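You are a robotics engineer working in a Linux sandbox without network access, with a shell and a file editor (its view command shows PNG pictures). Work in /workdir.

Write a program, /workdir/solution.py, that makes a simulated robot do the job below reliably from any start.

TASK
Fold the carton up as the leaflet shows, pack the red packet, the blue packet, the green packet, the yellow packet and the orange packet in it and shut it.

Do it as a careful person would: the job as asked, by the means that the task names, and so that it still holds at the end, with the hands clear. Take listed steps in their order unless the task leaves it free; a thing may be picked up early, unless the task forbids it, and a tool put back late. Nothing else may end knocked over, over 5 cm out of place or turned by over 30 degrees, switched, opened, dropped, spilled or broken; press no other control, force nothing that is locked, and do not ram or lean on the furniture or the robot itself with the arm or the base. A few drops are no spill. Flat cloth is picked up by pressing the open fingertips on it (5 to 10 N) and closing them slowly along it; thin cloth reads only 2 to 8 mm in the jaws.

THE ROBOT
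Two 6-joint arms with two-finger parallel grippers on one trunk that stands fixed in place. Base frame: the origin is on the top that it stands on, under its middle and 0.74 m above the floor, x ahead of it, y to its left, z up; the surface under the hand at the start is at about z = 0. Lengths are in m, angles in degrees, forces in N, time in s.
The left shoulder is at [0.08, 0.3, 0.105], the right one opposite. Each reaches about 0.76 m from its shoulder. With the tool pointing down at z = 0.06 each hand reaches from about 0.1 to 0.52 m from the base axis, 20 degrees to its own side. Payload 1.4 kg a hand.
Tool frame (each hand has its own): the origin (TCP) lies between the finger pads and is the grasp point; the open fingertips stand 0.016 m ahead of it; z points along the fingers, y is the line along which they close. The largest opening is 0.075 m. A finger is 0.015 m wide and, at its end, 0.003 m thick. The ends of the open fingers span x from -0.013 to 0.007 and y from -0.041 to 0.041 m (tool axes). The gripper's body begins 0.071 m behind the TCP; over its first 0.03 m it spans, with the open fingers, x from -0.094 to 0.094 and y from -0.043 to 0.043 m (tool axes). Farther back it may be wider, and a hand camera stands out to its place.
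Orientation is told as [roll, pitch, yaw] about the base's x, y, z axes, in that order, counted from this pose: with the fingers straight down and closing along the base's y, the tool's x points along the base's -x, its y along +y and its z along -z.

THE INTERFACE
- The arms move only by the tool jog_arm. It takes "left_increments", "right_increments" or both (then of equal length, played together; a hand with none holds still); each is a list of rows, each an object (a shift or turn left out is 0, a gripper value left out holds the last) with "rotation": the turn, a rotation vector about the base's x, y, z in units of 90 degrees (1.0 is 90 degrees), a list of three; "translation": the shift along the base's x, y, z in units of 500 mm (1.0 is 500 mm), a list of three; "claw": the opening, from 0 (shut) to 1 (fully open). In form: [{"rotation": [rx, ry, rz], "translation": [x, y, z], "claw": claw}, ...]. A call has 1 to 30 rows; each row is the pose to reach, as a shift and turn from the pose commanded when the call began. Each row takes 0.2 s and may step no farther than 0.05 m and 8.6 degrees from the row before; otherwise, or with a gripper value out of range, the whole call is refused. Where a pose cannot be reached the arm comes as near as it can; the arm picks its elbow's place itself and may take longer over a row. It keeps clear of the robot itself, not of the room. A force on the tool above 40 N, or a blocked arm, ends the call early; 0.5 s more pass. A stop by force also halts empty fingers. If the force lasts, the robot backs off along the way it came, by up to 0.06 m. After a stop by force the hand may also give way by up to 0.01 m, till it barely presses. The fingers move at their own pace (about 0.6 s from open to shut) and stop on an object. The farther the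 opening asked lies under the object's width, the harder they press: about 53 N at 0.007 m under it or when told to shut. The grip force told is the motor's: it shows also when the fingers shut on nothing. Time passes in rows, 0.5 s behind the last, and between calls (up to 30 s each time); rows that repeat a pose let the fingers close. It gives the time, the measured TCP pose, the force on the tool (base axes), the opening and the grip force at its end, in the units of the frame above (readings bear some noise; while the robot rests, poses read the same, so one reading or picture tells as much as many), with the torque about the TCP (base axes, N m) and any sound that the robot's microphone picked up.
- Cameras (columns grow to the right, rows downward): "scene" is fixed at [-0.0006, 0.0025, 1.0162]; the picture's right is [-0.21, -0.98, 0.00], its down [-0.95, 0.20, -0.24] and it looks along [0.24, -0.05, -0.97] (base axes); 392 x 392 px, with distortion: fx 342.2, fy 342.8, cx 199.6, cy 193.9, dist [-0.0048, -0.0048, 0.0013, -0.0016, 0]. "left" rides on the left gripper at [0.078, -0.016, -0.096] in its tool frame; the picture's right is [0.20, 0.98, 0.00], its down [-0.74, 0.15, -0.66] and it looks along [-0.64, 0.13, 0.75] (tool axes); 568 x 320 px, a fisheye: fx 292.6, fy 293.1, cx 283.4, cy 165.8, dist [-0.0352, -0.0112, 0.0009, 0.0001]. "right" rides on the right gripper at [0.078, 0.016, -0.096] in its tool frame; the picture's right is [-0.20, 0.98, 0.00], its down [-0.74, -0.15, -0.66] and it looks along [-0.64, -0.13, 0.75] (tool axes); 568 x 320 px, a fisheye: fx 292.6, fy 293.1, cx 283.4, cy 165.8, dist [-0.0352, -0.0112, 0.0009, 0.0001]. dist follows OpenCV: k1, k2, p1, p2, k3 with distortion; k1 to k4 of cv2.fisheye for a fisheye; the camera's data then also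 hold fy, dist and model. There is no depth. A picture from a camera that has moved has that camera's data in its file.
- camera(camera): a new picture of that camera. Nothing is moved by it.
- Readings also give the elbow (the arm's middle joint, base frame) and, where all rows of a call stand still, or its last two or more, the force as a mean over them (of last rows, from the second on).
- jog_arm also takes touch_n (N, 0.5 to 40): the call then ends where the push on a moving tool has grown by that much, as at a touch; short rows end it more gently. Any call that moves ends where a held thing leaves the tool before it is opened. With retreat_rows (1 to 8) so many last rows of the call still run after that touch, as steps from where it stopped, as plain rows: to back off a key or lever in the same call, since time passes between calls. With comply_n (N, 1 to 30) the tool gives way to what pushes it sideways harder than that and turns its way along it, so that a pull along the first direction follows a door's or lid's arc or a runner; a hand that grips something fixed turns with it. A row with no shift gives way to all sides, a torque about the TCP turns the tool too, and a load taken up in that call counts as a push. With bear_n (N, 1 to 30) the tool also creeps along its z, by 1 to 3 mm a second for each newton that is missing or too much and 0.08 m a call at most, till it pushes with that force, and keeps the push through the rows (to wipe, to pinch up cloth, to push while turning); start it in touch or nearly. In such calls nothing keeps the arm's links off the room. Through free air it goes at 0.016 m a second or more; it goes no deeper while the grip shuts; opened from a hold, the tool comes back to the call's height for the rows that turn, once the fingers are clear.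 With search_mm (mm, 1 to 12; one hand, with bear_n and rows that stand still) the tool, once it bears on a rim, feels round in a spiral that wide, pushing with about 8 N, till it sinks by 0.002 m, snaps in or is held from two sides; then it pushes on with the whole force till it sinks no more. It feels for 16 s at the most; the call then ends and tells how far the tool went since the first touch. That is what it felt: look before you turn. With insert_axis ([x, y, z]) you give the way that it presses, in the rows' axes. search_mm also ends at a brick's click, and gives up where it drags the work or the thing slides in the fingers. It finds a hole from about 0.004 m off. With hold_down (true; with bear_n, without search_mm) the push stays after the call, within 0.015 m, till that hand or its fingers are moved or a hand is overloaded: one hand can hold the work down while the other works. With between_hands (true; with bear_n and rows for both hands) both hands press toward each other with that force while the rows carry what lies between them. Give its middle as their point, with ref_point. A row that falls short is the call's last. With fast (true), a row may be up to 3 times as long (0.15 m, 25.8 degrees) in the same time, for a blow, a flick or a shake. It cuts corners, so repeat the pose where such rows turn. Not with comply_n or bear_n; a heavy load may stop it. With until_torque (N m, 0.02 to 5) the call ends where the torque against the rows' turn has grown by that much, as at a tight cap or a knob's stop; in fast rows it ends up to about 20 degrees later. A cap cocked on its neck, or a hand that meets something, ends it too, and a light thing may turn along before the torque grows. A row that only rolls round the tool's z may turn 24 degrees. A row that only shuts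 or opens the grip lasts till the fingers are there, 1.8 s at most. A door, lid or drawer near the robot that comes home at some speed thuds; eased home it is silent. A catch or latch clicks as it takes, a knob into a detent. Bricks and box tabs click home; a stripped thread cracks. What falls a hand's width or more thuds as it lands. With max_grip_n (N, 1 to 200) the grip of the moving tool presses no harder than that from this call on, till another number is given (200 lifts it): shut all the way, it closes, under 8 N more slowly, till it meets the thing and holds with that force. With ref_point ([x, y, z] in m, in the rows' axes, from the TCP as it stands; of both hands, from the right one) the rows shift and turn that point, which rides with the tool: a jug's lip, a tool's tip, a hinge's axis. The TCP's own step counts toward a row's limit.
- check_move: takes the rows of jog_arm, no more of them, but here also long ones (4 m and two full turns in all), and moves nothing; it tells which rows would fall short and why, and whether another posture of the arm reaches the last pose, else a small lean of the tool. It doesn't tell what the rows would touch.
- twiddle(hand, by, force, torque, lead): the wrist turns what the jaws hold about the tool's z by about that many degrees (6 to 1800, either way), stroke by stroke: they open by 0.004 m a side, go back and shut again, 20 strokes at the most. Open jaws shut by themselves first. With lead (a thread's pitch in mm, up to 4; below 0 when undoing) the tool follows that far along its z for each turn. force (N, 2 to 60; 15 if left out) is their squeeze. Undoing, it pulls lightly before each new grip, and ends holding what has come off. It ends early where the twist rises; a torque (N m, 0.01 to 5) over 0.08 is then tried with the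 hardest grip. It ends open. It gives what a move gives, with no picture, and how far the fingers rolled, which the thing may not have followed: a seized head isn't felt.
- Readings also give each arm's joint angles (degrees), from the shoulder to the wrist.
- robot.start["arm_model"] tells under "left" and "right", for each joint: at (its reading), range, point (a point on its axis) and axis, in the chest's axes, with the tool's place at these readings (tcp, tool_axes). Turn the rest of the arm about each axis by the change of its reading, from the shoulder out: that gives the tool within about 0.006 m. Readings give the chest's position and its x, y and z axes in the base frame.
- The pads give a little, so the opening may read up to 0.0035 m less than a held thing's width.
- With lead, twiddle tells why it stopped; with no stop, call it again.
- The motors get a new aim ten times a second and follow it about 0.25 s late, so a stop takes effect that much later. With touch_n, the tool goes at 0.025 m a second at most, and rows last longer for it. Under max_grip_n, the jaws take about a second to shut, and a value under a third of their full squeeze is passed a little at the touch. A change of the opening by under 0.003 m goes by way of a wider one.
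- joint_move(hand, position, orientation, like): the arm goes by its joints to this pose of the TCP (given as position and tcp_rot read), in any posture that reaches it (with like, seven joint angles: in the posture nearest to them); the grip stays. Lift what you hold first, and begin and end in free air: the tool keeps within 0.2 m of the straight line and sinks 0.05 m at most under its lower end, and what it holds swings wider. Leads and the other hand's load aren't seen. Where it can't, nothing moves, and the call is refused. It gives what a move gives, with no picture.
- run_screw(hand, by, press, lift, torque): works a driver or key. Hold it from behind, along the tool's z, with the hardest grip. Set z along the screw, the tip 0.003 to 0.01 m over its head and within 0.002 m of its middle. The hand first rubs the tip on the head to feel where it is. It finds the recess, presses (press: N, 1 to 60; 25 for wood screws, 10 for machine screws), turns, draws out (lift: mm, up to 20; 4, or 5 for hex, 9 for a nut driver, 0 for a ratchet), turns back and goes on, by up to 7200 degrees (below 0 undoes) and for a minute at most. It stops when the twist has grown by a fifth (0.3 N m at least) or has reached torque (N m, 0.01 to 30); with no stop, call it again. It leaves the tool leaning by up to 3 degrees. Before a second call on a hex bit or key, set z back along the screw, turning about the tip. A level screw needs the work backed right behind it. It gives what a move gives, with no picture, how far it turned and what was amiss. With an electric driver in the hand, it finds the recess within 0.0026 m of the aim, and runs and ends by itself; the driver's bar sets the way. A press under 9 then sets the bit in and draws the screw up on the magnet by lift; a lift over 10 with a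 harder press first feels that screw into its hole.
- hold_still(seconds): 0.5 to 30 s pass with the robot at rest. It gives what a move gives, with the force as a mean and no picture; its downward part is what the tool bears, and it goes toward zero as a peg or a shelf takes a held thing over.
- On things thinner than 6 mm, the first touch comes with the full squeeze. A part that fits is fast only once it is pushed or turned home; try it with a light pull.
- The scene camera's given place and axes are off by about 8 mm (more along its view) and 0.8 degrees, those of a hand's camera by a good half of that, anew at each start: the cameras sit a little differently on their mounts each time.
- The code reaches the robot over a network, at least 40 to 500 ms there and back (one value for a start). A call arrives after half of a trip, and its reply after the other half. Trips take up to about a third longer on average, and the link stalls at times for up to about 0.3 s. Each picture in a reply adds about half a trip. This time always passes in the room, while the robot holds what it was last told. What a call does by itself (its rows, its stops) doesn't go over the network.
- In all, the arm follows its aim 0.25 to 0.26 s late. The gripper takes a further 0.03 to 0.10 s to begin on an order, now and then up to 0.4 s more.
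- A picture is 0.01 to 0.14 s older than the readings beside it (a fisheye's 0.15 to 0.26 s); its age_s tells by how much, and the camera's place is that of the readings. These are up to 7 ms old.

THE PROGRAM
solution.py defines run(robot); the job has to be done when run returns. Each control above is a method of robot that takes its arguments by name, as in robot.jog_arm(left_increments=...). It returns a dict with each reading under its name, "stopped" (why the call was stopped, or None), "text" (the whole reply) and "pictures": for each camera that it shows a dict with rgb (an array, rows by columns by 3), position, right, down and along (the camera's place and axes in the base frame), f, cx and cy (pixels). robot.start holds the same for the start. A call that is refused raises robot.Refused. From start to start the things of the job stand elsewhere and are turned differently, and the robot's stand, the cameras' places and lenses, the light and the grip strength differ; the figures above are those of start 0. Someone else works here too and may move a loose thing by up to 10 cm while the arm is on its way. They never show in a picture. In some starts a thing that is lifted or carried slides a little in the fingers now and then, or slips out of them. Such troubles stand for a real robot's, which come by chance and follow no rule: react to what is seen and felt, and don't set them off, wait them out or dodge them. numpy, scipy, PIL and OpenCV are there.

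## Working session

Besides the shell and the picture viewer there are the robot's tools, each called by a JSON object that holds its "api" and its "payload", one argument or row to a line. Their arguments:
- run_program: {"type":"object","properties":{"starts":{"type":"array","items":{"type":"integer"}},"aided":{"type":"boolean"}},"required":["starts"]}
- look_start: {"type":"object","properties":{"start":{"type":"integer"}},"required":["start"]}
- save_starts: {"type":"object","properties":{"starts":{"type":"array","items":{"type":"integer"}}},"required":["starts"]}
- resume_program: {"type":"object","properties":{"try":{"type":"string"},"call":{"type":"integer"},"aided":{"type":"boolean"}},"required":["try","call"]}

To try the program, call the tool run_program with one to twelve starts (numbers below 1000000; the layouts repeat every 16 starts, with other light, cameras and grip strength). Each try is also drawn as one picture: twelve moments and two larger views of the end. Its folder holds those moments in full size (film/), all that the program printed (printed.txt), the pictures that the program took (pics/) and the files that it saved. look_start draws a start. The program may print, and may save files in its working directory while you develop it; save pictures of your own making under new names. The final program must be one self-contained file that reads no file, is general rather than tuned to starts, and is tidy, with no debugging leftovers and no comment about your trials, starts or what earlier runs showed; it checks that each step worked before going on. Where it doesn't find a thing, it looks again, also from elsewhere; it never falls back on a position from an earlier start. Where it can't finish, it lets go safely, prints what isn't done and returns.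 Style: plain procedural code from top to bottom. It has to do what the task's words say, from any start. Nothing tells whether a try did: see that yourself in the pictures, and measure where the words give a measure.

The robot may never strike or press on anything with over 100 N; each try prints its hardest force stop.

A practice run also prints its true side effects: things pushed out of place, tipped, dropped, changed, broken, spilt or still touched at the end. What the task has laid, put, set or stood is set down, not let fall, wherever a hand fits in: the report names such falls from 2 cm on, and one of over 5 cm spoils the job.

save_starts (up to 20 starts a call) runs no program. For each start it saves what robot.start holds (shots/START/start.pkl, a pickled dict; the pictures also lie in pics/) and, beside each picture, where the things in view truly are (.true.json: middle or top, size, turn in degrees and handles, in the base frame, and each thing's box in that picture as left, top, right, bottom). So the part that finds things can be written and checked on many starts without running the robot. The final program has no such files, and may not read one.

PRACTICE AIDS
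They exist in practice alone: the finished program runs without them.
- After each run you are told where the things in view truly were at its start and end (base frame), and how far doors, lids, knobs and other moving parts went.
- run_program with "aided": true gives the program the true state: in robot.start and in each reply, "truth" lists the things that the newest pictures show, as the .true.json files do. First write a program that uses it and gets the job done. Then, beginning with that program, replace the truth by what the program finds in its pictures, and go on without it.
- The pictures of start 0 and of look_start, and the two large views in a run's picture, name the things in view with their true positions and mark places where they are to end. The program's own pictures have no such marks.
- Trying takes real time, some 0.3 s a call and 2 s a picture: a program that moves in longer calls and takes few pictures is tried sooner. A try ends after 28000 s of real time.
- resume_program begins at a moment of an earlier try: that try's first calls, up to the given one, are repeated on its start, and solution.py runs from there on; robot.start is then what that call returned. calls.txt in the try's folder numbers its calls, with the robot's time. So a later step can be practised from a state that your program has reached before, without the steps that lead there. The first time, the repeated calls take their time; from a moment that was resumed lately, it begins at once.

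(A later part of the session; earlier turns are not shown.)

{"api": "run_program", "payload": {
  "starts": [100,101,102,103,104,105,106,107,108,109,110,114],
  "aided": true
}}

```text
start 100: the program ran to its end; ended at 894 s after 368 calls; force stops 0; side effects: none; picture: runs/072_start100/film.png
truly, at the start (base frame, m): carton middle [0.143, -0.053, 0.002], turned -91.0 degrees; red packet middle [0.266, 0.289, 0.019], turned 107.0 degrees; carton inside top [0.145, -0.053, 0.003], turned -91.0 degrees; blue packet middle [0.336, 0.247, 0.018], turned 107.0 degrees; green packet middle [0.371, 0.321, 0.019], turned 107.0 degrees; yellow packet middle [0.381, -0.293, 0.018], turned -82.0 degrees; orange packet middle [0.308, -0.344, 0.018], turned -82.0 degrees; right order board middle [0.345, -0.319, 0.005], turned -172.0 degrees; left order board middle [0.327, 0.276, 0.005], turned 17.0 degrees; carton right lid wing middle [0.316, -0.166, 0.002], turned to 0.0 degrees (shut 90.0, open 0.0); carton right back ear middle [0.229, -0.174, 0.002], turned to 0.0 degrees (shut 90.0, open 0.0); carton lid flap middle [0.396, -0.059, 0.002], turned to 0.0 degrees (shut 90.0, open 0.0); carton lid middle [0.316, -0.057, 0.002], turned to -0.0 degrees (shut 90.0, open 0.0); carton left lid wing middle [0.322, 0.051, 0.002], turned to 0.0 degrees (shut 90.0, open 0.0); orange t-shirt middle [0.411, 0.579, 0.035], its own corners (two of the hem, then the upper outer ends) [[0.383, 0.545, 0.006], [0.394, 0.603, 0.005], [0.379, 0.665, 0.005], [0.448, 0.531, 0.005]], the middle of its top edge [0.427, 0.635, 0.026], 20% lying open; carton left back ear middle [0.234, 0.064, 0.002], turned to 0.0 degrees (shut 90.0, open 0.0)
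truly, at the end (base frame, m): carton middle [0.264, 0.027, 0.002], turned -172.0 degrees; left order board middle [0.327, 0.276, 0.005], turned 17.0 degrees; right order board middle [0.345, -0.319, 0.005], turned -172.0 degrees; carton wall top middle [0.255, 0.09, 0.047], turned to 80.6 degrees (shut 90.0, open 0.0); carton front wall middle [0.255, 0.093, 0.024], turned to 89.4 degrees (shut 90.0, open 0.0); carton inner wall middle [0.256, 0.086, 0.026], turned to 98.4 degrees (shut 90.0, open 0.0); carton back wall middle [0.274, -0.04, 0.024], turned to 87.4 degrees (shut 90.0, open 0.0); carton lid middle [0.265, 0.02, 0.043], turned to 95.6 degrees (shut 90.0, open 0.0); carton left side middle [0.359, 0.041, 0.024], turned to 90.6 degrees (shut 90.0, open 0.0); carton right side middle [0.169, 0.013, 0.024], turned to 89.8 degrees (shut 90.0, open 0.0); carton right lid wing middle [0.175, 0.009, 0.026], turned to 92.3 degrees (shut 90.0, open 0.0); orange t-shirt middle [0.411, 0.579, 0.035], its own corners (two of the hem, then the upper outer ends) [[0.383, 0.545, 0.006], [0.394, 0.603, 0.005], [0.379, 0.665, 0.005], [0.448, 0.531, 0.005]], the middle of its top edge [0.427, 0.635, 0.026], 20% lying open; blue washing tub middle [0.4, 0.58, 0.035], turned -90.0 degrees; dish cloth middle [0.116, 0.594, 0.0], its own corners [[-0.011, 0.724, 0.001], [-0.016, 0.475, 0.001], [0.237, 0.468, 0.001], [0.241, 0.717, 0.001]], 100% lying open
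truly, parts that move: carton right lid wing turns from 90 (shut) to 0 (open) degrees: 0 at the start, 0 to 157.1 on the way, 92.3 at the end; carton right back ear turns from 90 (shut) to 0 (open) degrees: 0 at the start, -40.3 to 153.3 on the way, 89.6 at the end; carton lid flap turns from 90 (shut) to 0 (open) degrees: 0 at the start, -19.5 to 117 on the way, 84 at the end; carton lid turns from 90 (shut) to 0 (open) degrees: -0 at the start, -1.4 to 95.6 on the way, 95.6 at the end; carton left lid wing turns from 90 (shut) to 0 (open) degrees: 0 at the start, 0 to 158.8 on the way, 94 at the end; carton left back ear turns from 90 (shut) to 0 (open) degrees: 0 at the start, -43.5 to 152.8 on the way, 89.4 at the end; carton left side turns from 90 (shut) to 0 (open) degrees: 0 at the start, 0 to 150.5 on the way, 90.6 at the end; carton left front ear turns from 90 (shut) to 0 (open) degrees: -0 at the start, -43.5 to 151.7 on the way, 89.6 at the end

start 101: the program ran to its end; ended at 936 s after 377 calls; force stops 0; side effects: none; picture: runs/072_start101/film.png
truly, at the start (base frame, m): carton middle [0.155, -0.106, 0.002], turned -102.0 degrees; red packet middle [0.398, 0.291, 0.019], turned -25.0 degrees; carton inside top [0.157, -0.106, 0.003], turned -102.0 degrees; blue packet middle [0.321, 0.266, 0.018], turned -25.0 degrees; green packet middle [0.352, 0.191, 0.019], turned -25.0 degrees; yellow packet middle [0.243, -0.435, 0.018], turned 124.0 degrees; orange packet middle [0.287, -0.357, 0.018], turned 124.0 degrees; left order board middle [0.348, 0.254, 0.005], turned -115.0 degrees; carton right lid wing middle [0.305, -0.248, 0.002], turned to 0.0 degrees (shut 90.0, open 0.0); carton lid flap middle [0.403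, -0.158, 0.002], turned to 0.0 degrees (shut 90.0, open 0.0); carton lid middle [0.325, -0.141, 0.002], turned to -0.0 degrees (shut 90.0, open 0.0); right order board middle [0.265, -0.396, 0.005], turned 34.0 degrees; carton right back ear middle [0.218, -0.241, 0.002], turned to 0.0 degrees (shut 90.0, open 0.0); carton back wall middle [0.243, -0.124, 0.002], turned to -0.0 degrees (shut 90.0, open 0.0); carton left lid wing middle [0.35, -0.036, 0.002], turned to 0.0 degrees (shut 90.0, open 0.0); orange t-shirt middle [0.411, 0.579, 0.035], its own corners (two of the hem, then the upper outer ends) [[0.383, 0.545, 0.006], [0.394, 0.603, 0.005], [0.379, 0.665, 0.005], [0.448, 0.531, 0.005]], the middle of its top edge [0.427, 0.635, 0.026], 20% lying open
truly, at the end (base frame, m): carton inside top [0.263, 0.019, 0.003], turned -173.0 degrees; left order board middle [0.348, 0.254, 0.005], turned -115.0 degrees; right order board middle [0.265, -0.396, 0.005], turned 34.0 degrees; carton wall top middle [0.255, 0.084, 0.047], turned to 81.7 degrees (shut 90.0, open 0.0); carton front wall middle [0.255, 0.087, 0.024], turned to 89.4 degrees (shut 90.0, open 0.0); carton inner wall middle [0.256, 0.08, 0.025], turned to 97.3 degrees (shut 90.0, open 0.0); carton back wall middle [0.271, -0.047, 0.024], turned to 87.4 degrees (shut 90.0, open 0.0); carton lid middle [0.264, 0.013, 0.044], turned to 95.3 degrees (shut 90.0, open 0.0); carton left side middle [0.359, 0.032, 0.024], turned to 89.9 degrees (shut 90.0, open 0.0); carton right side middle [0.167, 0.009, 0.024], turned to 89.7 degrees (shut 90.0, open 0.0); carton right lid wing middle [0.173, 0.005, 0.027], turned to 92.8 degrees (shut 90.0, open 0.0); orange t-shirt middle [0.411, 0.579, 0.035],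 its own corners (two of the hem, then the upper outer ends) [[0.383, 0.545, 0.006], [0.394, 0.603, 0.005], [0.379, 0.665, 0.005], [0.448, 0.531, 0.005]], the middle of its top edge [0.427, 0.635, 0.026], 20% lying open; blue washing tub middle [0.4, 0.58, 0.035], turned -90.0 degrees; dish cloth middle [0.116, 0.594, 0.0], its own corners [[-0.011, 0.724, 0.001], [-0.016, 0.475, 0.001], [0.237, 0.468, 0.001], [0.241, 0.717, 0.001]], 100% lying open; carton leaflet middle [0.622, 0.081, 0.133], turned -87.0 degrees
truly, parts that move: carton right lid wing turns from 90 (shut) to 0 (open) degrees: 0 at the start, 0 to 157 on the way, 92.8 at the end; carton lid flap turns from 90 (shut) to 0 (open) degrees: 0 at the start, -17.3 to 114.6 on the way, 84.3 at the end; carton lid turns from 90 (shut) to 0 (open) degrees: -0 at the start, -0.7 to 95.3 on the way, 95.3 at the end; carton right back ear turns from 90 (shut) to 0 (open) degrees: 0 at the start, -29.6 to 150.9 on the way, 89.6 at the end; carton back wall turns from 90 (shut) to 0 (open) degrees: -0 at the start, -1 to 90.6 on the way, 87.4 at the end; carton left lid wing turns from 90 (shut) to 0 (open) degrees: 0 at the start, 0 to 158.7 on the way, 94 at the end; carton left side turns from 90 (shut) to 0 (open) degrees: 0 at the start, 0 to 147 on the way, 89.9 at the end; carton left back ear turns from 90 (shut) to 0 (open) degrees: 0 at the start, -29.2 to 152.2 on the way, 89.5 at the end

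start 102: the program ran to its end; ended at 873 s after 380 calls; force stops 0; side effects: none; picture: runs/072_start102/film.png
truly, at the start (base frame, m): carton middle [0.171, -0.059, 0.002], turned -94.0 degrees; red packet middle [0.337, 0.302, 0.019], turned -28.0 degrees; carton inside top [0.173, -0.06, 0.003], turned -94.0 degrees; blue packet middle [0.259, 0.282, 0.018], turned -28.0 degrees; green packet middle [0.285, 0.205, 0.019], turned -28.0 degrees; yellow packet middle [0.287, -0.288, 0.018], turned 12.0 degrees; orange packet middle [0.343, -0.358, 0.018], turned 12.0 degrees; right order board middle [0.315, -0.323, 0.005], turned -78.0 degrees; left order board middle [0.285, 0.268, 0.005], turned -118.0 degrees; carton right lid wing middle [0.338, -0.181, 0.002], turned to 0.0 degrees (shut 90.0, open 0.0); carton right back ear middle [0.25, -0.185, 0.002], turned to 0.0 degrees (shut 90.0, open 0.0); carton lid flap middle [0.423, -0.079, 0.002], turned to 0.0 degrees (shut 90.0, open 0.0); carton lid middle [0.344, -0.073, 0.002], turned to -0.0 degrees (shut 90.0, open 0.0); carton left lid wing middle [0.355, 0.036, 0.002], turned to 0.0 degrees (shut 90.0, open 0.0); carton right side middle [0.162, -0.178, 0.002], turned to 0.0 degrees (shut 90.0, open 0.0); carton back wall middle [0.26, -0.066, 0.002], turned to -0.0 degrees (shut 90.0, open 0.0)
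truly, at the end (base frame, m): left order board middle [0.285, 0.268, 0.005], turned -118.0 degrees; right order board middle [0.315, -0.323, 0.005], turned -78.0 degrees; carton wall top middle [0.261, 0.086, 0.047], turned to 82.0 degrees (shut 90.0, open 0.0); carton front wall middle [0.261, 0.089, 0.024], turned to 89.4 degrees (shut 90.0, open 0.0); carton inner wall middle [0.262, 0.082, 0.025], turned to 97.0 degrees (shut 90.0, open 0.0); carton back wall middle [0.277, -0.045, 0.024], turned to 87.4 degrees (shut 90.0, open 0.0); carton lid middle [0.27, 0.016, 0.043], turned to 95.6 degrees (shut 90.0, open 0.0); carton left side middle [0.365, 0.034, 0.024], turned to 90.4 degrees (shut 90.0, open 0.0); carton right side middle [0.173, 0.011, 0.024], turned to 89.7 degrees (shut 90.0, open 0.0); carton right lid wing middle [0.179, 0.006, 0.026], turned to 92.2 degrees (shut 90.0, open 0.0); orange t-shirt middle [0.411, 0.579, 0.035], its own corners (two of the hem, then the upper outer ends) [[0.383, 0.545, 0.006], [0.394, 0.603, 0.005], [0.379, 0.665, 0.005], [0.448, 0.531, 0.005]], the middle of its top edge [0.427, 0.635, 0.026], 20% lying open; blue washing tub middle [0.4, 0.58, 0.035], turned -90.0 degrees; dish cloth middle [0.116, 0.594, 0.0], its own corners [[-0.011, 0.724, 0.001], [-0.016, 0.475, 0.001], [0.237, 0.468, 0.001], [0.241, 0.717, 0.001]], 100% lying open; carton leaflet middle [0.596, 0.057, 0.133], turned -104.0 degrees
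truly, parts that move: carton right lid wing turns from 90 (shut) to 0 (open) degrees: 0 at the start, 0 to 157 on the way, 92.2 at the end; carton right back ear turns from 90 (shut) to 0 (open) degrees: 0 at the start, -27.9 to 153.1 on the way, 89.6 at the end; carton lid flap turns from 90 (shut) to 0 (open) degrees: 0 at the start, -19.5 to 108.7 on the way, 83.9 at the end; carton lid turns from 90 (shut) to 0 (open) degrees: -0 at the start, -1 to 95.6 on the way, 95.6 at the end; carton left lid wing turns from 90 (shut) to 0 (open) degrees: 0 at the start, 0 to 158.3 on the way, 93.7 at the end; carton right side turns from 90 (shut) to 0 (open) degrees: 0 at the start, 0 to 146.8 on the way, 89.7 at the end; carton back wall turns from 90 (shut) to 0 (open) degrees: -0 at the start, -0.9 to 90.6 on the way, 87.4 at the end; carton left side turns from 90 (shut) to 0 (open) degrees: 0 at the start, 0 to 149.1 on the way, 90.4 at the end

start 103: the program ran to its end; ended at 867 s after 368 calls; force stops 0; side effects: none; picture: runs/072_start103/film.png
truly, at the start (base frame, m): carton middle [0.213, -0.088, 0.002], turned -56.0 degrees; red packet middle [0.311, 0.195, 0.019], turned -168.0 degrees; carton inside top [0.214, -0.087, 0.003], turned -56.0 degrees; blue packet middle [0.358, 0.261, 0.018], turned -168.0 degrees; green packet middle [0.288, 0.303, 0.019], turned -168.0 degrees; yellow packet middle [0.37, -0.449, 0.018], turned -115.0 degrees; orange packet middle [0.281, -0.452, 0.018], turned -115.0 degrees; left order board middle [0.329, 0.255, 0.005], turned 102.0 degrees; right order board middle [0.326, -0.451, 0.005], turned 155.0 degrees; carton left lid wing middle [0.299, 0.1, 0.002], turned to 0.0 degrees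 (shut 90.0, open 0.0); carton lid flap middle [0.423, 0.053, 0.002], turned to 0.0 degrees (shut 90.0, open 0.0); carton right front ear middle [0.203, -0.238, 0.002], turned to -0.0 degrees (shut 90.0, open 0.0); orange t-shirt middle [0.411, 0.579, 0.035], its own corners (two of the hem, then the upper outer ends) [[0.383, 0.545, 0.006], [0.394, 0.603, 0.005], [0.379, 0.665, 0.005], [0.448, 0.531, 0.005]], the middle of its top edge [0.427, 0.635, 0.026], 20% lying open; blue washing tub middle [0.4, 0.58, 0.035], turned -90.0 degrees; carton lid middle [0.357, 0.008, 0.002], turned to -0.0 degrees (shut 90.0, open 0.0); carton left back ear middle [0.22, 0.06, 0.002], turned to 0.0 degrees (shut 90.0, open 0.0)
truly, at the end (base frame, m): carton inside top [0.272, 0.031, 0.003], turned -172.0 degrees; left order board middle [0.329, 0.255, 0.005], turned 102.0 degrees; carton wall top middle [0.263, 0.096, 0.047], turned to 81.8 degrees (shut 90.0, open 0.0); carton front wall middle [0.262, 0.099, 0.024], turned to 89.4 degrees (shut 90.0, open 0.0); right order board middle [0.326, -0.451, 0.005], turned 155.0 degrees; carton inner wall middle [0.263, 0.092, 0.025], turned to 97.2 degrees (shut 90.0, open 0.0); carton lid flap middle [0.264, 0.088, 0.026], turned to 85.8 degrees (shut 90.0, open 0.0); carton lid middle [0.273, 0.026, 0.045], turned to 93.7 degrees (shut 90.0, open 0.0); carton back wall middle [0.282, -0.034, 0.024], turned to 87.2 degrees (shut 90.0, open 0.0); carton left side middle [0.368, 0.047, 0.024], turned to 89.9 degrees (shut 90.0, open 0.0); carton right lid wing middle [0.182, 0.015, 0.029], turned to 92.7 degrees (shut 90.0, open 0.0); carton right side middle [0.176, 0.019, 0.024], turned to 89.7 degrees (shut 90.0, open 0.0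); orange t-shirt middle [0.411, 0.579, 0.035], its own corners (two of the hem, then the upper outer ends) [[0.383, 0.545, 0.006], [0.394, 0.603, 0.005], [0.379, 0.665, 0.005], [0.448, 0.531, 0.005]], the middle of its top edge [0.427, 0.635, 0.026], 20% lying open; blue washing tub middle [0.4, 0.58, 0.035], turned -90.0 degrees; dish cloth middle [0.116, 0.594, 0.0], its own corners [[-0.011, 0.724, 0.001], [-0.016, 0.475, 0.001], [0.237, 0.468, 0.001], [0.241, 0.717, 0.001]], 100% lying open; carton leaflet middle [0.63, -0.1, 0.133], turned -94.0 degrees
truly, parts that move: carton left lid wing turns from 90 (shut) to 0 (open) degrees: 0 at the start, 0 to 158.5 on the way, 93.5 at the end; carton lid flap turns from 90 (shut) to 0 (open) degrees: 0 at the start, -19.8 to 114.1 on the way, 85.8 at the end; carton right front ear turns from 90 (shut) to 0 (open) degrees: -0 at the start, -29.5 to 152.6 on the way, 89.6 at the end; carton lid turns from 90 (shut) to 0 (open) degrees: -0 at the start, -0.9 to 95.6 on the way, 93.7 at the end; carton left back ear turns from 90 (shut) to 0 (open) degrees: 0 at the start, -28.8 to 151.5 on the way, 92.2 at the end; carton left side turns from 90 (shut) to 0 (open) degrees: 0 at the start, 0 to 147 on the way, 89.9 at the end; carton right side turns from 90 (shut) to 0 (open) degrees: 0 at the start, 0 to 147.1 on the way, 89.7 at the end; carton back wall turns from 90 (shut) to 0 (open) degrees: -0 at the start, -1 to 90.6 on the way, 87.2 at the end

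start 104: the program ran to its end; ended at 850 s after 367 calls; force stops 0; side effects: none; picture: runs/072_start104/film.png
truly, at the start (base frame, m): carton middle [0.154, 0.001, 0.002], turned -99.0 degrees; red packet middle [0.332, 0.318, 0.019], turned -132.0 degrees; carton inside top [0.156, 0.001, 0.003], turned -99.0 degrees; blue packet middle [0.332, 0.399, 0.018], turned -132.0 degrees; green packet middle [0.251, 0.392, 0.019], turned -132.0 degrees; yellow packet middle [0.356, -0.241, 0.018], turned -30.0 degrees; orange packet middle [0.35, -0.33, 0.018], turned -30.0 degrees; right order board middle [0.353, -0.285, 0.005], turned -120.0 degrees; left order board middle [0.312, 0.377, 0.005], turned 138.0 degrees; carton right lid wing middle [0.31, -0.135, 0.002], turned to 0.0 degrees (shut 90.0, open 0.0); carton left lid wing middle [0.346, 0.08, 0.002], turned to 0.0 degrees (shut 90.0, open 0.0); carton left back ear middle [0.261, 0.104, 0.002], turned to 0.0 degrees (shut 90.0, open 0.0); carton right back ear middle [0.222, -0.131, 0.002], turned to 0.0 degrees (shut 90.0, open 0.0); carton leaflet middle [0.61, 0.114, 0.133], turned -101.0 degrees; carton lid flap middle [0.404, -0.04, 0.002], turned to 0.0 degrees (shut 90.0, open 0.0); carton lid middle [0.325, -0.027, 0.002], turned to -0.0 degrees (shut 90.0, open 0.0)
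truly, at the end (base frame, m): right order board middle [0.353, -0.285, 0.005], turned -120.0 degrees; left order board middle [0.312, 0.377, 0.005], turned 138.0 degrees; carton wall top middle [0.262, 0.089, 0.047], turned to 81.7 degrees (shut 90.0, open 0.0); carton front wall middle [0.262, 0.092, 0.024], turned to 89.4 degrees (shut 90.0, open 0.0); carton inner wall middle [0.263, 0.085, 0.025], turned to 97.4 degrees (shut 90.0, open 0.0); carton back wall middle [0.278, -0.041, 0.024], turned to 87.4 degrees (shut 90.0, open 0.0); carton lid middle [0.271, 0.019, 0.043], turned to 95.6 degrees (shut 90.0, open 0.0); carton left side middle [0.366, 0.037, 0.024], turned to 90.1 degrees (shut 90.0, open 0.0); carton right side middle [0.174, 0.015, 0.024], turned to 89.8 degrees (shut 90.0, open 0.0); carton right lid wing middle [0.18, 0.01, 0.026], turned to 92.7 degrees (shut 90.0, open 0.0); carton leaflet middle [0.61, 0.114, 0.133], turned -101.0 degrees; orange t-shirt middle [0.411, 0.679, 0.035], its own corners (two of the hem, then the upper outer ends) [[0.383, 0.645, 0.006], [0.394, 0.703, 0.005], [0.379, 0.765, 0.005], [0.448, 0.631, 0.005]], the middle of its top edge [0.427, 0.735, 0.026], 20% lying open; blue washing tub middle [0.4, 0.68, 0.035], turned -90.0 degrees
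truly, parts that move: carton right lid wing turns from 90 (shut) to 0 (open) degrees: 0 at the start, 0 to 157.3 on the way, 92.7 at the end; carton left lid wing turns from 90 (shut) to 0 (open) degrees: 0 at the start, 0 to 159.1 on the way, 94.1 at the end; carton left back ear turns from 90 (shut) to 0 (open) degrees: 0 at the start, -29.6 to 153.7 on the way, 89.4 at the end; carton right back ear turns from 90 (shut) to 0 (open) degrees: 0 at the start, -28 to 153.4 on the way, 89.6 at the end; carton lid flap turns from 90 (shut) to 0 (open) degrees: 0 at the start, -18.2 to 113.2 on the way, 83.9 at the end; carton lid turns from 90 (shut) to 0 (open) degrees: -0 at the start, -0.7 to 95.6 on the way, 95.6 at the end; carton left side turns from 90 (shut) to 0 (open) degrees: 0 at the start, 0 to 147.1 on the way, 90.1 at the end; carton left front ear turns from 90 (shut) to 0 (open) degrees: -0 at the start, -29.7 to 151.7 on the way, 89.6 at the end

start 105: the program ran to its end; ended at 1007 s after 392 calls; force stops 0; side effects: none; picture: runs/072_start105/film.png
truly, at the start (base frame, m): carton middle [0.186, 0.096, 0.002], turned -120.0 degrees; red packet middle [0.124, 0.522, 0.019], turned 98.0 degrees; carton inside top [0.187, 0.095, 0.003], turned -120.0 degrees; blue packet middle [0.187, 0.471, 0.018], turned 98.0 degrees; green packet middle [0.232, 0.538, 0.019], turned 98.0 degrees; yellow packet middle [0.326, -0.287, 0.018], turned 130.0 degrees; orange packet middle [0.361, -0.204, 0.018], turned 130.0 degrees; right order board middle [0.344, -0.246, 0.005], turned 40.0 degrees; carton left back ear middle [0.322, 0.156, 0.002], turned to 0.0 degrees (shut 90.0, open 0.0); carton leaflet middle [0.616,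 0.262, 0.133], turned -82.0 degrees; carton left side middle [0.245, 0.2, 0.002], turned to 0.0 degrees (shut 90.0, open 0.0); carton left lid wing middle [0.393, 0.104, 0.002], turned to 0.0 degrees (shut 90.0, open 0.0); carton left front ear middle [0.165, 0.245, 0.002], turned to -0.0 degrees (shut 90.0, open 0.0); carton right lid wing middle [0.286, -0.085, 0.002], turned to 0.0 degrees (shut 90.0, open 0.0); carton lid flap middle [0.406, -0.028, 0.002], turned to 0.0 degrees (shut 90.0, open 0.0); carton back wall middle [0.264, 0.052, 0.002], turned to -0.0 degrees (shut 90.0, open 0.0)
truly, at the end (base frame, m): right order board middle [0.347, -0.251, 0.005], turned 39.0 degrees; carton wall top middle [0.264, 0.086, 0.047], turned to 80.7 degrees (shut 90.0, open 0.0); carton front wall middle [0.264, 0.089, 0.024], turned to 89.4 degrees (shut 90.0, open 0.0); carton inner wall middle [0.264, 0.082, 0.026], turned to 98.3 degrees (shut 90.0, open 0.0); left order board middle [0.182, 0.501, 0.005], turned 8.0 degrees; carton back wall middle [0.274, -0.045, 0.024], turned to 87.4 degrees (shut 90.0, open 0.0); carton lid middle [0.269, 0.015, 0.043], turned to 95.6 degrees (shut 90.0, open 0.0); carton left side middle [0.365, 0.03, 0.024], turned to 90.2 degrees (shut 90.0, open 0.0); carton right side middle [0.172, 0.015, 0.024], turned to 89.8 degrees (shut 90.0, open 0.0); carton right lid wing middle [0.178, 0.011, 0.026], turned to 92.4 degrees (shut 90.0, open 0.0); carton leaflet middle [0.616, 0.262, 0.133], turned -82.0 degrees
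truly, parts that move: carton left back ear turns from 90 (shut) to 0 (open) degrees: 0 at the start, -29.5 to 153.2 on the way, 89.5 at the end; carton left side turns from 90 (shut) to 0 (open) degrees: 0 at the start, 0 to 147.1 on the way, 90.2 at the end; carton left lid wing turns from 90 (shut) to 0 (open) degrees: 0 at the start, 0 to 158.7 on the way, 94 at the end; carton left front ear turns from 90 (shut) to 0 (open) degrees: -0 at the start, -29.6 to 150.7 on the way, 89.6 at the end; carton right lid wing turns from 90 (shut) to 0 (open) degrees: 0 at the start, 0 to 157.2 on the way, 92.4 at the end; carton lid flap turns from 90 (shut) to 0 (open) degrees: 0 at the start, -17.7 to 111.8 on the way, 84 at the end; carton back wall turns from 90 (shut) to 0 (open) degrees: -0 at the start, -1 to 90.6 on the way, 87.4 at the end; carton front wall turns from 90 (shut) to 0 (open) degrees: -0 at the start, -0 to 90.6 on the way, 89.4 at the end

start 106: the program ran to its end; ended at 917 s after 366 calls; force stops 1, the hardest at 40 N; side effects: none; picture: runs/072_start106/film.png
truly, at the start (base frame, m): carton middle [0.19, 0.017, 0.002], turned -77.0 degrees; red packet middle [0.299, 0.302, 0.019], turned -140.0 degrees; carton inside top [0.192, 0.017, 0.003], turned -77.0 degrees; blue packet middle [0.31, 0.382, 0.018], turned -140.0 degrees; green packet middle [0.229, 0.386, 0.019], turned -140.0 degrees; yellow packet middle [0.305, -0.281, 0.018], turned 91.0 degrees; orange packet middle [0.384, -0.239, 0.018], turned 91.0 degrees; right order board middle [0.345, -0.26, 0.005], turned 1.0 degrees; left order board middle [0.287, 0.363, 0.005], turned 130.0 degrees; carton left lid wing middle [0.338, 0.161, 0.002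], turned to 0.0 degrees (shut 90.0, open 0.0); carton left back ear middle [0.251, 0.152, 0.002], turned to 0.0 degrees (shut 90.0, open 0.0); carton leaflet middle [0.594, 0.134, 0.133], turned -74.0 degrees; carton lid flap middle [0.437, 0.072, 0.002], turned to 0.0 degrees (shut 90.0, open 0.0); carton right back ear middle [0.303, -0.08, 0.002], turned to 0.0 degrees (shut 90.0, open 0.0); carton lid middle [0.359, 0.054, 0.002], turned to -0.0 degrees (shut 90.0, open 0.0); carton right lid wing middle [0.386, -0.051, 0.002], turned to 0.0 degrees (shut 90.0, open 0.0)
truly, at the end (base frame, m): left order board middle [0.287, 0.363, 0.005], turned 130.0 degrees; right order board middle [0.345, -0.26, 0.005], turned 1.0 degrees; carton wall top middle [0.264, 0.081, 0.047], turned to 79.4 degrees (shut 90.0, open 0.0); carton front wall middle [0.264, 0.084, 0.024], turned to 89.5 degrees (shut 90.0, open 0.0); carton inner wall middle [0.264, 0.077, 0.026], turned to 99.5 degrees (shut 90.0, open 0.0); carton back wall middle [0.279, -0.049, 0.024], turned to 87.4 degrees (shut 90.0, open 0.0); carton lid middle [0.272, 0.011, 0.043], turned to 95.7 degrees (shut 90.0, open 0.0); carton left side middle [0.367, 0.029, 0.024], turned to 90.3 degrees (shut 90.0, open 0.0); carton right side middle [0.175, 0.007, 0.024], turned to 89.8 degrees (shut 90.0, open 0.0); carton right lid wing middle [0.181, 0.003, 0.026], turned to 92.6 degrees (shut 90.0, open 0.0); carton leaflet middle [0.594, 0.134, 0.133], turned -74.0 degrees; orange t-shirt middle [0.411, 0.679, 0.035], its own corners (two of the hem, then the upper outer ends) [[0.383, 0.645, 0.006], [0.394, 0.703, 0.005], [0.379, 0.765, 0.005], [0.448, 0.631, 0.005]], the middle of its top edge [0.427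, 0.735, 0.026], 20% lying open; blue washing tub middle [0.4, 0.68, 0.035], turned -90.0 degrees
truly, parts that move: carton left lid wing turns from 90 (shut) to 0 (open) degrees: 0 at the start, 0 to 158.2 on the way, 93.7 at the end; carton left back ear turns from 90 (shut) to 0 (open) degrees: 0 at the start, -33.4 to 151.8 on the way, 89.4 at the end; carton lid flap turns from 90 (shut) to 0 (open) degrees: 0 at the start, -18.5 to 113.9 on the way, 84 at the end; carton right back ear turns from 90 (shut) to 0 (open) degrees: 0 at the start, -29.5 to 152.1 on the way, 89.6 at the end; carton lid turns from 90 (shut) to 0 (open) degrees: -0 at the start, -1.1 to 95.7 on the way, 95.7 at the end; carton right lid wing turns from 90 (shut) to 0 (open) degrees: 0 at the start, 0 to 157.5 on the way, 92.6 at the end; carton left side turns from 90 (shut) to 0 (open) degrees: 0 at the start, 0 to 148 on the way, 90.3 at the end; carton back wall turns from 90 (shut) to 0 (open) degrees: -0 at the start, -1 to 90.6 on the way, 87.4 at the end

start 107: the program ran to its end; ended at 898 s after 387 calls; force stops 0; side effects: none; picture: runs/072_start107/film.png
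truly, at the start (base frame, m): carton middle [0.194, -0.05, 0.002], turned -86.0 degrees; red packet middle [0.275, 0.243, 0.019], turned 123.0 degrees; carton inside top [0.195, -0.049, 0.003], turned -86.0 degrees; blue packet middle [0.354, 0.223, 0.018], turned 123.0 degrees; green packet middle [0.367, 0.304, 0.019], turned 123.0 degrees; yellow packet middle [0.346, -0.395, 0.018], turned -164.0 degrees; orange packet middle [0.286, -0.329, 0.018], turned -164.0 degrees; left order board middle [0.338, 0.248, 0.005], turned 33.0 degrees; right order board middle [0.316, -0.362, 0.005], turned 106.0 degrees; carton right lid wing middle [0.376, -0.147, 0.002], turned to 0.0 degrees (shut 90.0, open 0.0); carton right back ear middle [0.29, -0.163, 0.002], turned to 0.0 degrees (shut 90.0, open 0.0); carton left lid wing middle [0.363, 0.07, 0.002], turned to 0.0 degrees (shut 90.0, open 0.0); carton right side middle [0.201, -0.168, 0.002], turned to 0.0 degrees (shut 90.0, open 0.0); carton left back ear middle [0.275, 0.075, 0.002], turned to 0.0 degrees (shut 90.0, open 0.0); carton leaflet middle [0.64, -0.144, 0.133], turned -87.0 degrees; carton lid middle [0.367, -0.039, 0.002], turned to -0.0 degrees (shut 90.0, open 0.0)
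truly, at the end (base frame, m): left order board middle [0.337, 0.249, 0.005], turned 33.0 degrees; right order board middle [0.316, -0.362, 0.005], turned 106.0 degrees; carton wall top middle [0.267, 0.084, 0.047], turned to 80.7 degrees (shut 90.0, open 0.0); carton front wall middle [0.267, 0.087, 0.024], turned to 89.4 degrees (shut 90.0, open 0.0); carton inner wall middle [0.267, 0.08, 0.026], turned to 98.3 degrees (shut 90.0, open 0.0); carton back wall middle [0.284, -0.046, 0.024], turned to 87.4 degrees (shut 90.0, open 0.0); carton lid middle [0.276, 0.014, 0.043], turned to 95.6 degrees (shut 90.0, open 0.0); carton left side middle [0.371, 0.034, 0.024], turned to 90.6 degrees (shut 90.0, open 0.0); carton right side middle [0.18, 0.008, 0.024], turned to 89.8 degrees (shut 90.0, open 0.0); carton right lid wing middle [0.185, 0.004, 0.026], turned to 92.0 degrees (shut 90.0, open 0.0); orange t-shirt middle [0.411, 0.579, 0.035], its own corners (two of the hem, then the upper outer ends) [[0.383, 0.545, 0.006], [0.394, 0.603, 0.005], [0.379, 0.665, 0.005], [0.448, 0.531, 0.005]], the middle of its top edge [0.427, 0.635, 0.026], 20% lying open; blue washing tub middle [0.4, 0.58, 0.035], turned -90.0 degrees; dish cloth middle [0.116, 0.594, 0.0], its own corners [[-0.011, 0.724, 0.001], [-0.016, 0.475, 0.001], [0.237, 0.468, 0.001], [0.241, 0.717, 0.001]], 100% lying open; carton leaflet middle [0.64, -0.144, 0.133], turned -87.0 degrees
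truly, parts that move: carton right lid wing turns from 90 (shut) to 0 (open) degrees: 0 at the start, 0 to 156.3 on the way, 92 at the end; carton right back ear turns from 90 (shut) to 0 (open) degrees: 0 at the start, -28.6 to 151 on the way, 89.6 at the end; carton left lid wing turns from 90 (shut) to 0 (open) degrees: 0 at the start, 0 to 158.3 on the way, 93.7 at the end; carton right side turns from 90 (shut) to 0 (open) degrees: 0 at the start, 0 to 146.9 on the way, 89.8 at the end; carton left back ear turns from 90 (shut) to 0 (open) degrees: 0 at the start, -26.3 to 151.8 on the way, 89.4 at the end; carton lid turns from 90 (shut) to 0 (open) degrees: -0 at the start, -0.9 to 95.6 on the way, 95.6 at the end; carton left side turns from 90 (shut) to 0 (open) degrees: 0 at the start, 0 to 145.6 on the way, 90.6 at the end; carton left front ear turns from 90 (shut) to 0 (open) degrees: -0 at the start, -26.3 to 152 on the way, 89.6 at the end

start 108: the program ran to its end; ended at 870 s after 348 calls; force stops 0; side effects: none; picture: runs/072_start108/film.png
truly, at the start (base frame, m): carton middle [0.163, 0.011, 0.002], turned -101.0 degrees; red packet middle [0.307, 0.41, 0.019], turned -23.0 degrees; carton inside top [0.165, 0.01, 0.003], turned -101.0 degrees; blue packet middle [0.231, 0.383, 0.018], turned -23.0 degrees; green packet middle [0.264, 0.309, 0.019], turned -23.0 degrees; yellow packet middle [0.248, -0.343, 0.018], turned 118.0 degrees; orange packet middle [0.299, -0.27, 0.018], turned 118.0 degrees; right order board middle [0.273, -0.306, 0.005], turned 28.0 degrees; left order board middle [0.258, 0.371, 0.005], turned -113.0 degrees; carton right lid wing middle [0.317, -0.128, 0.002], turned to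 0.0 degrees (shut 90.0, open 0.0); carton left lid wing middle [0.356, 0.085, 0.002], turned to 0.0 degrees (shut 90.0, open 0.0); carton left back ear middle [0.272, 0.111, 0.002], turned to 0.0 degrees (shut 90.0, open 0.0); carton right back ear middle [0.229, -0.122, 0.002], turned to 0.0 degrees (shut 90.0, open 0.0); carton lid flap middle [0.412, -0.035, 0.002], turned to 0.0 degrees (shut 90.0, open 0.0); carton left side middle [0.185, 0.128, 0.002], turned to 0.0 degrees (shut 90.0, open 0.0); carton leaflet middle [0.562, -0.045, 0.133], turned -100.0 degrees
truly, at the end (base frame, m): right order board middle [0.273, -0.306, 0.005], turned 28.0 degrees; left order board middle [0.258, 0.372, 0.005], turned -113.0 degrees; carton wall top middle [0.264, 0.083, 0.047], turned to 81.2 degrees (shut 90.0, open 0.0); carton front wall middle [0.264, 0.086, 0.024], turned to 89.4 degrees (shut 90.0, open 0.0); carton inner wall middle [0.265, 0.079, 0.025], turned to 97.8 degrees (shut 90.0, open 0.0); carton back wall middle [0.277, -0.048, 0.024], turned to 87.4 degrees (shut 90.0, open 0.0); carton lid middle [0.271, 0.013, 0.043], turned to 95.7 degrees (shut 90.0, open 0.0); carton left side middle [0.366, 0.029, 0.024], turned to 90.2 degrees (shut 90.0, open 0.0); carton right side middle [0.174, 0.01, 0.024], turned to 89.8 degrees (shut 90.0, open 0.0); carton right lid wing middle [0.18, 0.006, 0.026], turned to 92.9 degrees (shut 90.0, open 0.0); carton leaflet middle [0.562, -0.045, 0.133], turned -100.0 degrees; orange t-shirt middle [0.411, 0.679, 0.035], its own corners (two of the hem, then the upper outer ends) [[0.383, 0.645, 0.006], [0.394, 0.703, 0.005], [0.379, 0.765, 0.005], [0.448, 0.631, 0.005]], the middle of its top edge [0.427, 0.735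, 0.026], 20% lying open; blue washing tub middle [0.4, 0.68, 0.035], turned -90.0 degrees
truly, parts that move: carton right lid wing turns from 90 (shut) to 0 (open) degrees: 0 at the start, 0 to 157.9 on the way, 92.9 at the end; carton left lid wing turns from 90 (shut) to 0 (open) degrees: 0 at the start, 0 to 157.8 on the way, 93.4 at the end; carton left back ear turns from 90 (shut) to 0 (open) degrees: 0 at the start, -32.7 to 153.4 on the way, 89.4 at the end; carton right back ear turns from 90 (shut) to 0 (open) degrees: 0 at the start, -33.2 to 150.7 on the way, 89.6 at the end; carton lid flap turns from 90 (shut) to 0 (open) degrees: 0 at the start, -19.5 to 114.9 on the way, 83.9 at the end; carton left side turns from 90 (shut) to 0 (open) degrees: 0 at the start, 0 to 147.9 on the way, 90.2 at the end; carton left front ear turns from 90 (shut) to 0 (open) degrees: -0 at the start, -32.8 to 150.4 on the way, 89.6 at the end; carton back wall turns from 90 (shut) to 0 (open) degrees: -0 at the start, -0.9 to 90.6 on the way, 87.4 at the end

start 109: the program ran to its end; ended at 881 s after 373 calls; force stops 0; side effects: none; picture: runs/072_start109/film.png
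truly, at the start (base frame, m): carton middle [0.177, -0.131, 0.002], turned -98.0 degrees; red packet middle [0.413, 0.19, 0.019], turned -113.0 degrees; carton inside top [0.179, -0.131, 0.003], turned -98.0 degrees; blue packet middle [0.386, 0.267, 0.018], turned -113.0 degrees; green packet middle [0.312, 0.233, 0.019], turned -113.0 degrees; yellow packet middle [0.203, -0.433, 0.018], turned 74.0 degrees; orange packet middle [0.291, -0.418, 0.018], turned 74.0 degrees; left order board middle [0.374, 0.239, 0.005], turned 157.0 degrees; right order board middle [0.247, -0.425, 0.005], turned -16.0 degrees; carton right back ear middle [0.25, -0.26, 0.002], turned to 0.0 degrees (shut 90.0, open 0.0); carton right side middle [0.162, -0.249, 0.002], turned to 0.0 degrees (shut 90.0, open 0.0); orange t-shirt middle [0.411, 0.579, 0.035], its own corners (two of the hem, then the upper outer ends) [[0.383, 0.545, 0.006], [0.394, 0.603, 0.005], [0.379, 0.665, 0.005], [0.448, 0.531, 0.005]], the middle of its top edge [0.427, 0.635, 0.026], 20% lying open; blue washing tub middle [0.4, 0.58, 0.035], turned -90.0 degrees; carton right lid wing middle [0.338, -0.261, 0.002], turned to 0.0 degrees (shut 90.0, open 0.0); carton right front ear middle [0.071, -0.237, 0.002], turned to -0.0 degrees (shut 90.0, open 0.0); carton left back ear middle [0.281, -0.024, 0.002], turned to 0.0 degrees (shut 90.0, open 0.0)
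truly, at the end (base frame, m): left order board middle [0.374, 0.243, 0.005], turned 157.0 degrees; right order board middle [0.247, -0.425, 0.005], turned -16.0 degrees; carton wall top middle [0.262, 0.087, 0.047], turned to 81.6 degrees (shut 90.0, open 0.0); carton front wall middle [0.262, 0.09, 0.024], turned to 89.4 degrees (shut 90.0, open 0.0); carton inner wall middle [0.263, 0.083, 0.025], turned to 97.4 degrees (shut 90.0, open 0.0); carton back wall middle [0.28, -0.043, 0.024], turned to 87.4 degrees (shut 90.0, open 0.0); carton lid middle [0.272, 0.017, 0.043], turned to 95.6 degrees (shut 90.0, open 0.0); carton left side middle [0.366, 0.037, 0.024], turned to 90.8 degrees (shut 90.0, open 0.0); carton right side middle [0.175, 0.011, 0.024], turned to 89.8 degrees (shut 90.0, open 0.0); carton right lid wing middle [0.181, 0.006, 0.026], turned to 93.2 degrees (shut 90.0, open 0.0); orange t-shirt middle [0.412, 0.58, 0.032], its own corners (two of the hem, then the upper outer ends) [[0.383, 0.545, 0.006], [0.394, 0.603, 0.005], [0.38, 0.666, 0.005], [0.448, 0.531, 0.005]], the middle of its top edge [0.437, 0.628, 0.026], 20% lying open; blue washing tub middle [0.4, 0.58, 0.035], turned -90.0 degrees; dish cloth middle [0.116, 0.594, 0.0], its own corners [[-0.011, 0.724, 0.001], [-0.016, 0.475, 0.001], [0.237, 0.468, 0.001], [0.241, 0.717, 0.001]], 100% lying open; carton leaflet middle [0.64, -0.049, 0.133], turned -86.0 degrees
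truly, parts that move: carton right back ear turns from 90 (shut) to 0 (open) degrees: 0 at the start, -29.2 to 152.9 on the way, 89.6 at the end; carton right side turns from 90 (shut) to 0 (open) degrees: 0 at the start, 0 to 147 on the way, 89.8 at the end; carton right lid wing turns from 90 (shut) to 0 (open) degrees: 0 at the start, 0 to 157.7 on the way, 93.2 at the end; carton right front ear turns from 90 (shut) to 0 (open) degrees: -0 at the start, -29.3 to 152.4 on the way, 89.6 at the end; carton left back ear turns from 90 (shut) to 0 (open) degrees: 0 at the start, -34 to 153.1 on the way, 89.4 at the end; carton left side turns from 90 (shut) to 0 (open) degrees: 0 at the start, 0 to 148.2 on the way, 90.8 at the end; carton left front ear turns from 90 (shut) to 0 (open) degrees: -0 at the start, -34.1 to 153.6 on the way, 89.6 at the end; carton back wall turns from 90 (shut) to 0 (open) degrees: -0 at the start, -1 to 90.6 on the way, 87.4 at the end

start 110: the program ran to its end; ended at 945 s after 363 calls; force stops 0; side effects: none; picture: runs/072_start110/film.png
truly, at the start (base frame, m): carton middle [0.174, 0.03, 0.002], turned -79.0 degrees; red packet middle [0.285, 0.284, 0.019], turned -143.0 degrees; carton inside top [0.175, 0.031, 0.003], turned -79.0 degrees; blue packet middle [0.299, 0.364, 0.018], turned -143.0 degrees; green packet middle [0.218, 0.371, 0.019], turned -143.0 degrees; yellow packet middle [0.359, -0.34, 0.018], turned 177.0 degrees; orange packet middle [0.323, -0.258, 0.018], turned 177.0 degrees; right order board middle [0.341, -0.299, 0.005], turned 87.0 degrees; left order board middle [0.276, 0.346, 0.005], turned 127.0 degrees; carton left lid wing middle [0.325, 0.172, 0.002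], turned to 0.0 degrees (shut 90.0, open 0.0); carton lid flap middle [0.421, 0.081, 0.002], turned to 0.0 degrees (shut 90.0, open 0.0); carton leaflet middle [0.6, 0.142, 0.133], turned -80.0 degrees; carton lid middle [0.343, 0.065, 0.002], turned to -0.0 degrees (shut 90.0, open 0.0); carton right back ear middle [0.284, -0.069, 0.002], turned to 0.0 degrees (shut 90.0, open 0.0); carton right lid wing middle [0.368, -0.041, 0.002], turned to 0.0 degrees (shut 90.0, open 0.0); carton back wall middle [0.261, 0.048, 0.002], turned to -0.0 degrees (shut 90.0, open 0.0)
truly, at the end (base frame, m): left order board middle [0.276, 0.346, 0.005], turned 127.0 degrees; right order board middle [0.341, -0.299, 0.005], turned 87.0 degrees; carton wall top middle [0.251, 0.081, 0.047], turned to 81.3 degrees (shut 90.0, open 0.0); carton front wall middle [0.251, 0.084, 0.024], turned to 89.4 degrees (shut 90.0, open 0.0); carton inner wall middle [0.252, 0.077, 0.025], turned to 97.7 degrees (shut 90.0, open 0.0); carton back wall middle [0.266, -0.049, 0.024], turned to 87.4 degrees (shut 90.0, open 0.0); carton lid middle [0.259, 0.011, 0.043], turned to 95.4 degrees (shut 90.0, open 0.0); carton left side middle [0.354, 0.028, 0.024], turned to 90.5 degrees (shut 90.0, open 0.0); carton right side middle [0.162, 0.007, 0.024], turned to 89.7 degrees (shut 90.0, open 0.0); carton right lid wing middle [0.168, 0.003, 0.027], turned to 92.1 degrees (shut 90.0, open 0.0); carton leaflet middle [0.6, 0.142, 0.133], turned -80.0 degrees; orange t-shirt middle [0.411, 0.679, 0.035], its own corners (two of the hem, then the upper outer ends) [[0.383, 0.645, 0.006], [0.394, 0.703, 0.005], [0.379, 0.765, 0.005], [0.448, 0.631, 0.005]], the middle of its top edge [0.427, 0.735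, 0.026], 20% lying open; blue washing tub middle [0.4, 0.68, 0.035], turned -90.0 degrees
truly, parts that move: carton left lid wing turns from 90 (shut) to 0 (open) degrees: 0 at the start, 0 to 157.1 on the way, 92.8 at the end; carton lid flap turns from 90 (shut) to 0 (open) degrees: 0 at the start, -20.1 to 113.7 on the way, 84.2 at the end; carton lid turns from 90 (shut) to 0 (open) degrees: -0 at the start, -1.2 to 95.4 on the way, 95.4 at the end; carton right back ear turns from 90 (shut) to 0 (open) degrees: 0 at the start, -36.8 to 153.8 on the way, 89.6 at the end; carton right lid wing turns from 90 (shut) to 0 (open) degrees: 0 at the start, -0.9 to 156.7 on the way, 92.1 at the end; carton back wall turns from 90 (shut) to 0 (open) degrees: -0 at the start, -0.9 to 90.6 on the way, 87.4 at the end; carton left side turns from 90 (shut) to 0 (open) degrees: 0 at the start, 0 to 148 on the way, 90.5 at the end; carton front wall turns from 90 (shut) to 0 (open) degrees: -0 at the start, -0 to 90.6 on the way, 89.4 at the end

start 114: the program ran to its end; ended at 944 s after 396 calls; force stops 0; side effects: none; picture: runs/072_start114/film.png
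truly, at the start (base frame, m): carton middle [0.186, -0.055, 0.002], turned -77.0 degrees; red packet middle [0.377, 0.264, 0.019], turned -55.0 degrees; carton inside top [0.188, -0.055, 0.003], turned -77.0 degrees; blue packet middle [0.298, 0.282, 0.018], turned -55.0 degrees; green packet middle [0.287, 0.201, 0.019], turned -55.0 degrees; yellow packet middle [0.268, -0.389, 0.018], turned 110.0 degrees; orange packet middle [0.33, -0.324, 0.018], turned 110.0 degrees; left order board middle [0.315, 0.257, 0.005], turned -145.0 degrees; right order board middle [0.299, -0.357, 0.005], turned 20.0 degrees; carton right lid wing middle [0.382, -0.122, 0.002], turned to 0.0 degrees (shut 90.0, open 0.0); carton right back ear middle [0.299, -0.152, 0.002], turned to 0.0 degrees (shut 90.0, open 0.0); carton left lid wing middle [0.334, 0.09, 0.002], turned to 0.0 degrees (shut 90.0, open 0.0); carton right side middle [0.212, -0.171, 0.002], turned to 0.0 degrees (shut 90.0, open 0.0); carton leaflet middle [0.577, -0.096, 0.133], turned -92.0 degrees; carton left back ear middle [0.246, 0.08, 0.002], turned to 0.0 degrees (shut 90.0, open 0.0); orange t-shirt middle [0.411, 0.579, 0.035], its own corners (two of the hem, then the upper outer ends) [[0.383, 0.545, 0.006], [0.394, 0.603, 0.005], [0.379, 0.665, 0.005], [0.448, 0.531, 0.005]], the middle of its top edge [0.427, 0.635, 0.026], 20% lying open
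truly, at the end (base frame, m): left order board middle [0.315, 0.257, 0.005], turned -145.0 degrees; right order board middle [0.299, -0.356, 0.005], turned 20.0 degrees; carton wall top middle [0.256, 0.076, 0.047], turned to 80.7 degrees (shut 90.0, open 0.0); carton front wall middle [0.256, 0.08, 0.024], turned to 89.4 degrees (shut 90.0, open 0.0); carton inner wall middle [0.256, 0.073, 0.026], turned to 98.3 degrees (shut 90.0, open 0.0); carton back wall middle [0.271, -0.054, 0.024], turned to 87.4 degrees (shut 90.0, open 0.0); carton lid middle [0.264, 0.006, 0.043], turned to 95.5 degrees (shut 90.0, open 0.0); carton left side middle [0.359, 0.024, 0.024], turned to 90.2 degrees (shut 90.0, open 0.0); carton right side middle [0.167, 0.002, 0.024], turned to 89.7 degrees (shut 90.0, open 0.0); carton right lid wing middle [0.173, -0.002, 0.027], turned to 92.8 degrees (shut 90.0, open 0.0); orange t-shirt middle [0.411, 0.579, 0.035], its own corners (two of the hem, then the upper outer ends) [[0.383, 0.545, 0.006], [0.394, 0.603, 0.005], [0.379, 0.665, 0.005], [0.448, 0.531, 0.005]], the middle of its top edge [0.427, 0.635, 0.026], 20% lying open; blue washing tub middle [0.4, 0.58, 0.035], turned -90.0 degrees; dish cloth middle [0.116, 0.594, 0.0], its own corners [[-0.011, 0.724, 0.001], [-0.016, 0.475, 0.001], [0.237, 0.468, 0.001], [0.241, 0.717, 0.001]], 100% lying open; carton leaflet middle [0.577, -0.096, 0.133], turned -92.0 degrees
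truly, parts that move: carton right lid wing turns from 90 (shut) to 0 (open) degrees: 0 at the start, 0 to 157.3 on the way, 92.8 at the end; carton right back ear turns from 90 (shut) to 0 (open) degrees: 0 at the start, -34.9 to 153.6 on the way, 89.7 at the end; carton left lid wing turns from 90 (shut) to 0 (open) degrees: 0 at the start, 0 to 158.3 on the way, 93.7 at the end; carton right side turns from 90 (shut) to 0 (open) degrees: 0 at the start, 0 to 148.4 on the way, 89.7 at the end; carton left back ear turns from 90 (shut) to 0 (open) degrees: 0 at the start, -27.9 to 153.2 on the way, 89.5 at the end; carton left side turns from 90 (shut) to 0 (open) degrees: 0 at the start, 0 to 146.7 on the way, 90.2 at the end; carton left front ear turns from 90 (shut) to 0 (open) degrees: -0 at the start, -27.9 to 154.3 on the way, 89.6 at the end; carton back wall turns from 90 (shut) to 0 (open) degrees: -0 at the start, -0.9 to 90.6 on the way, 87.4 at the end
```

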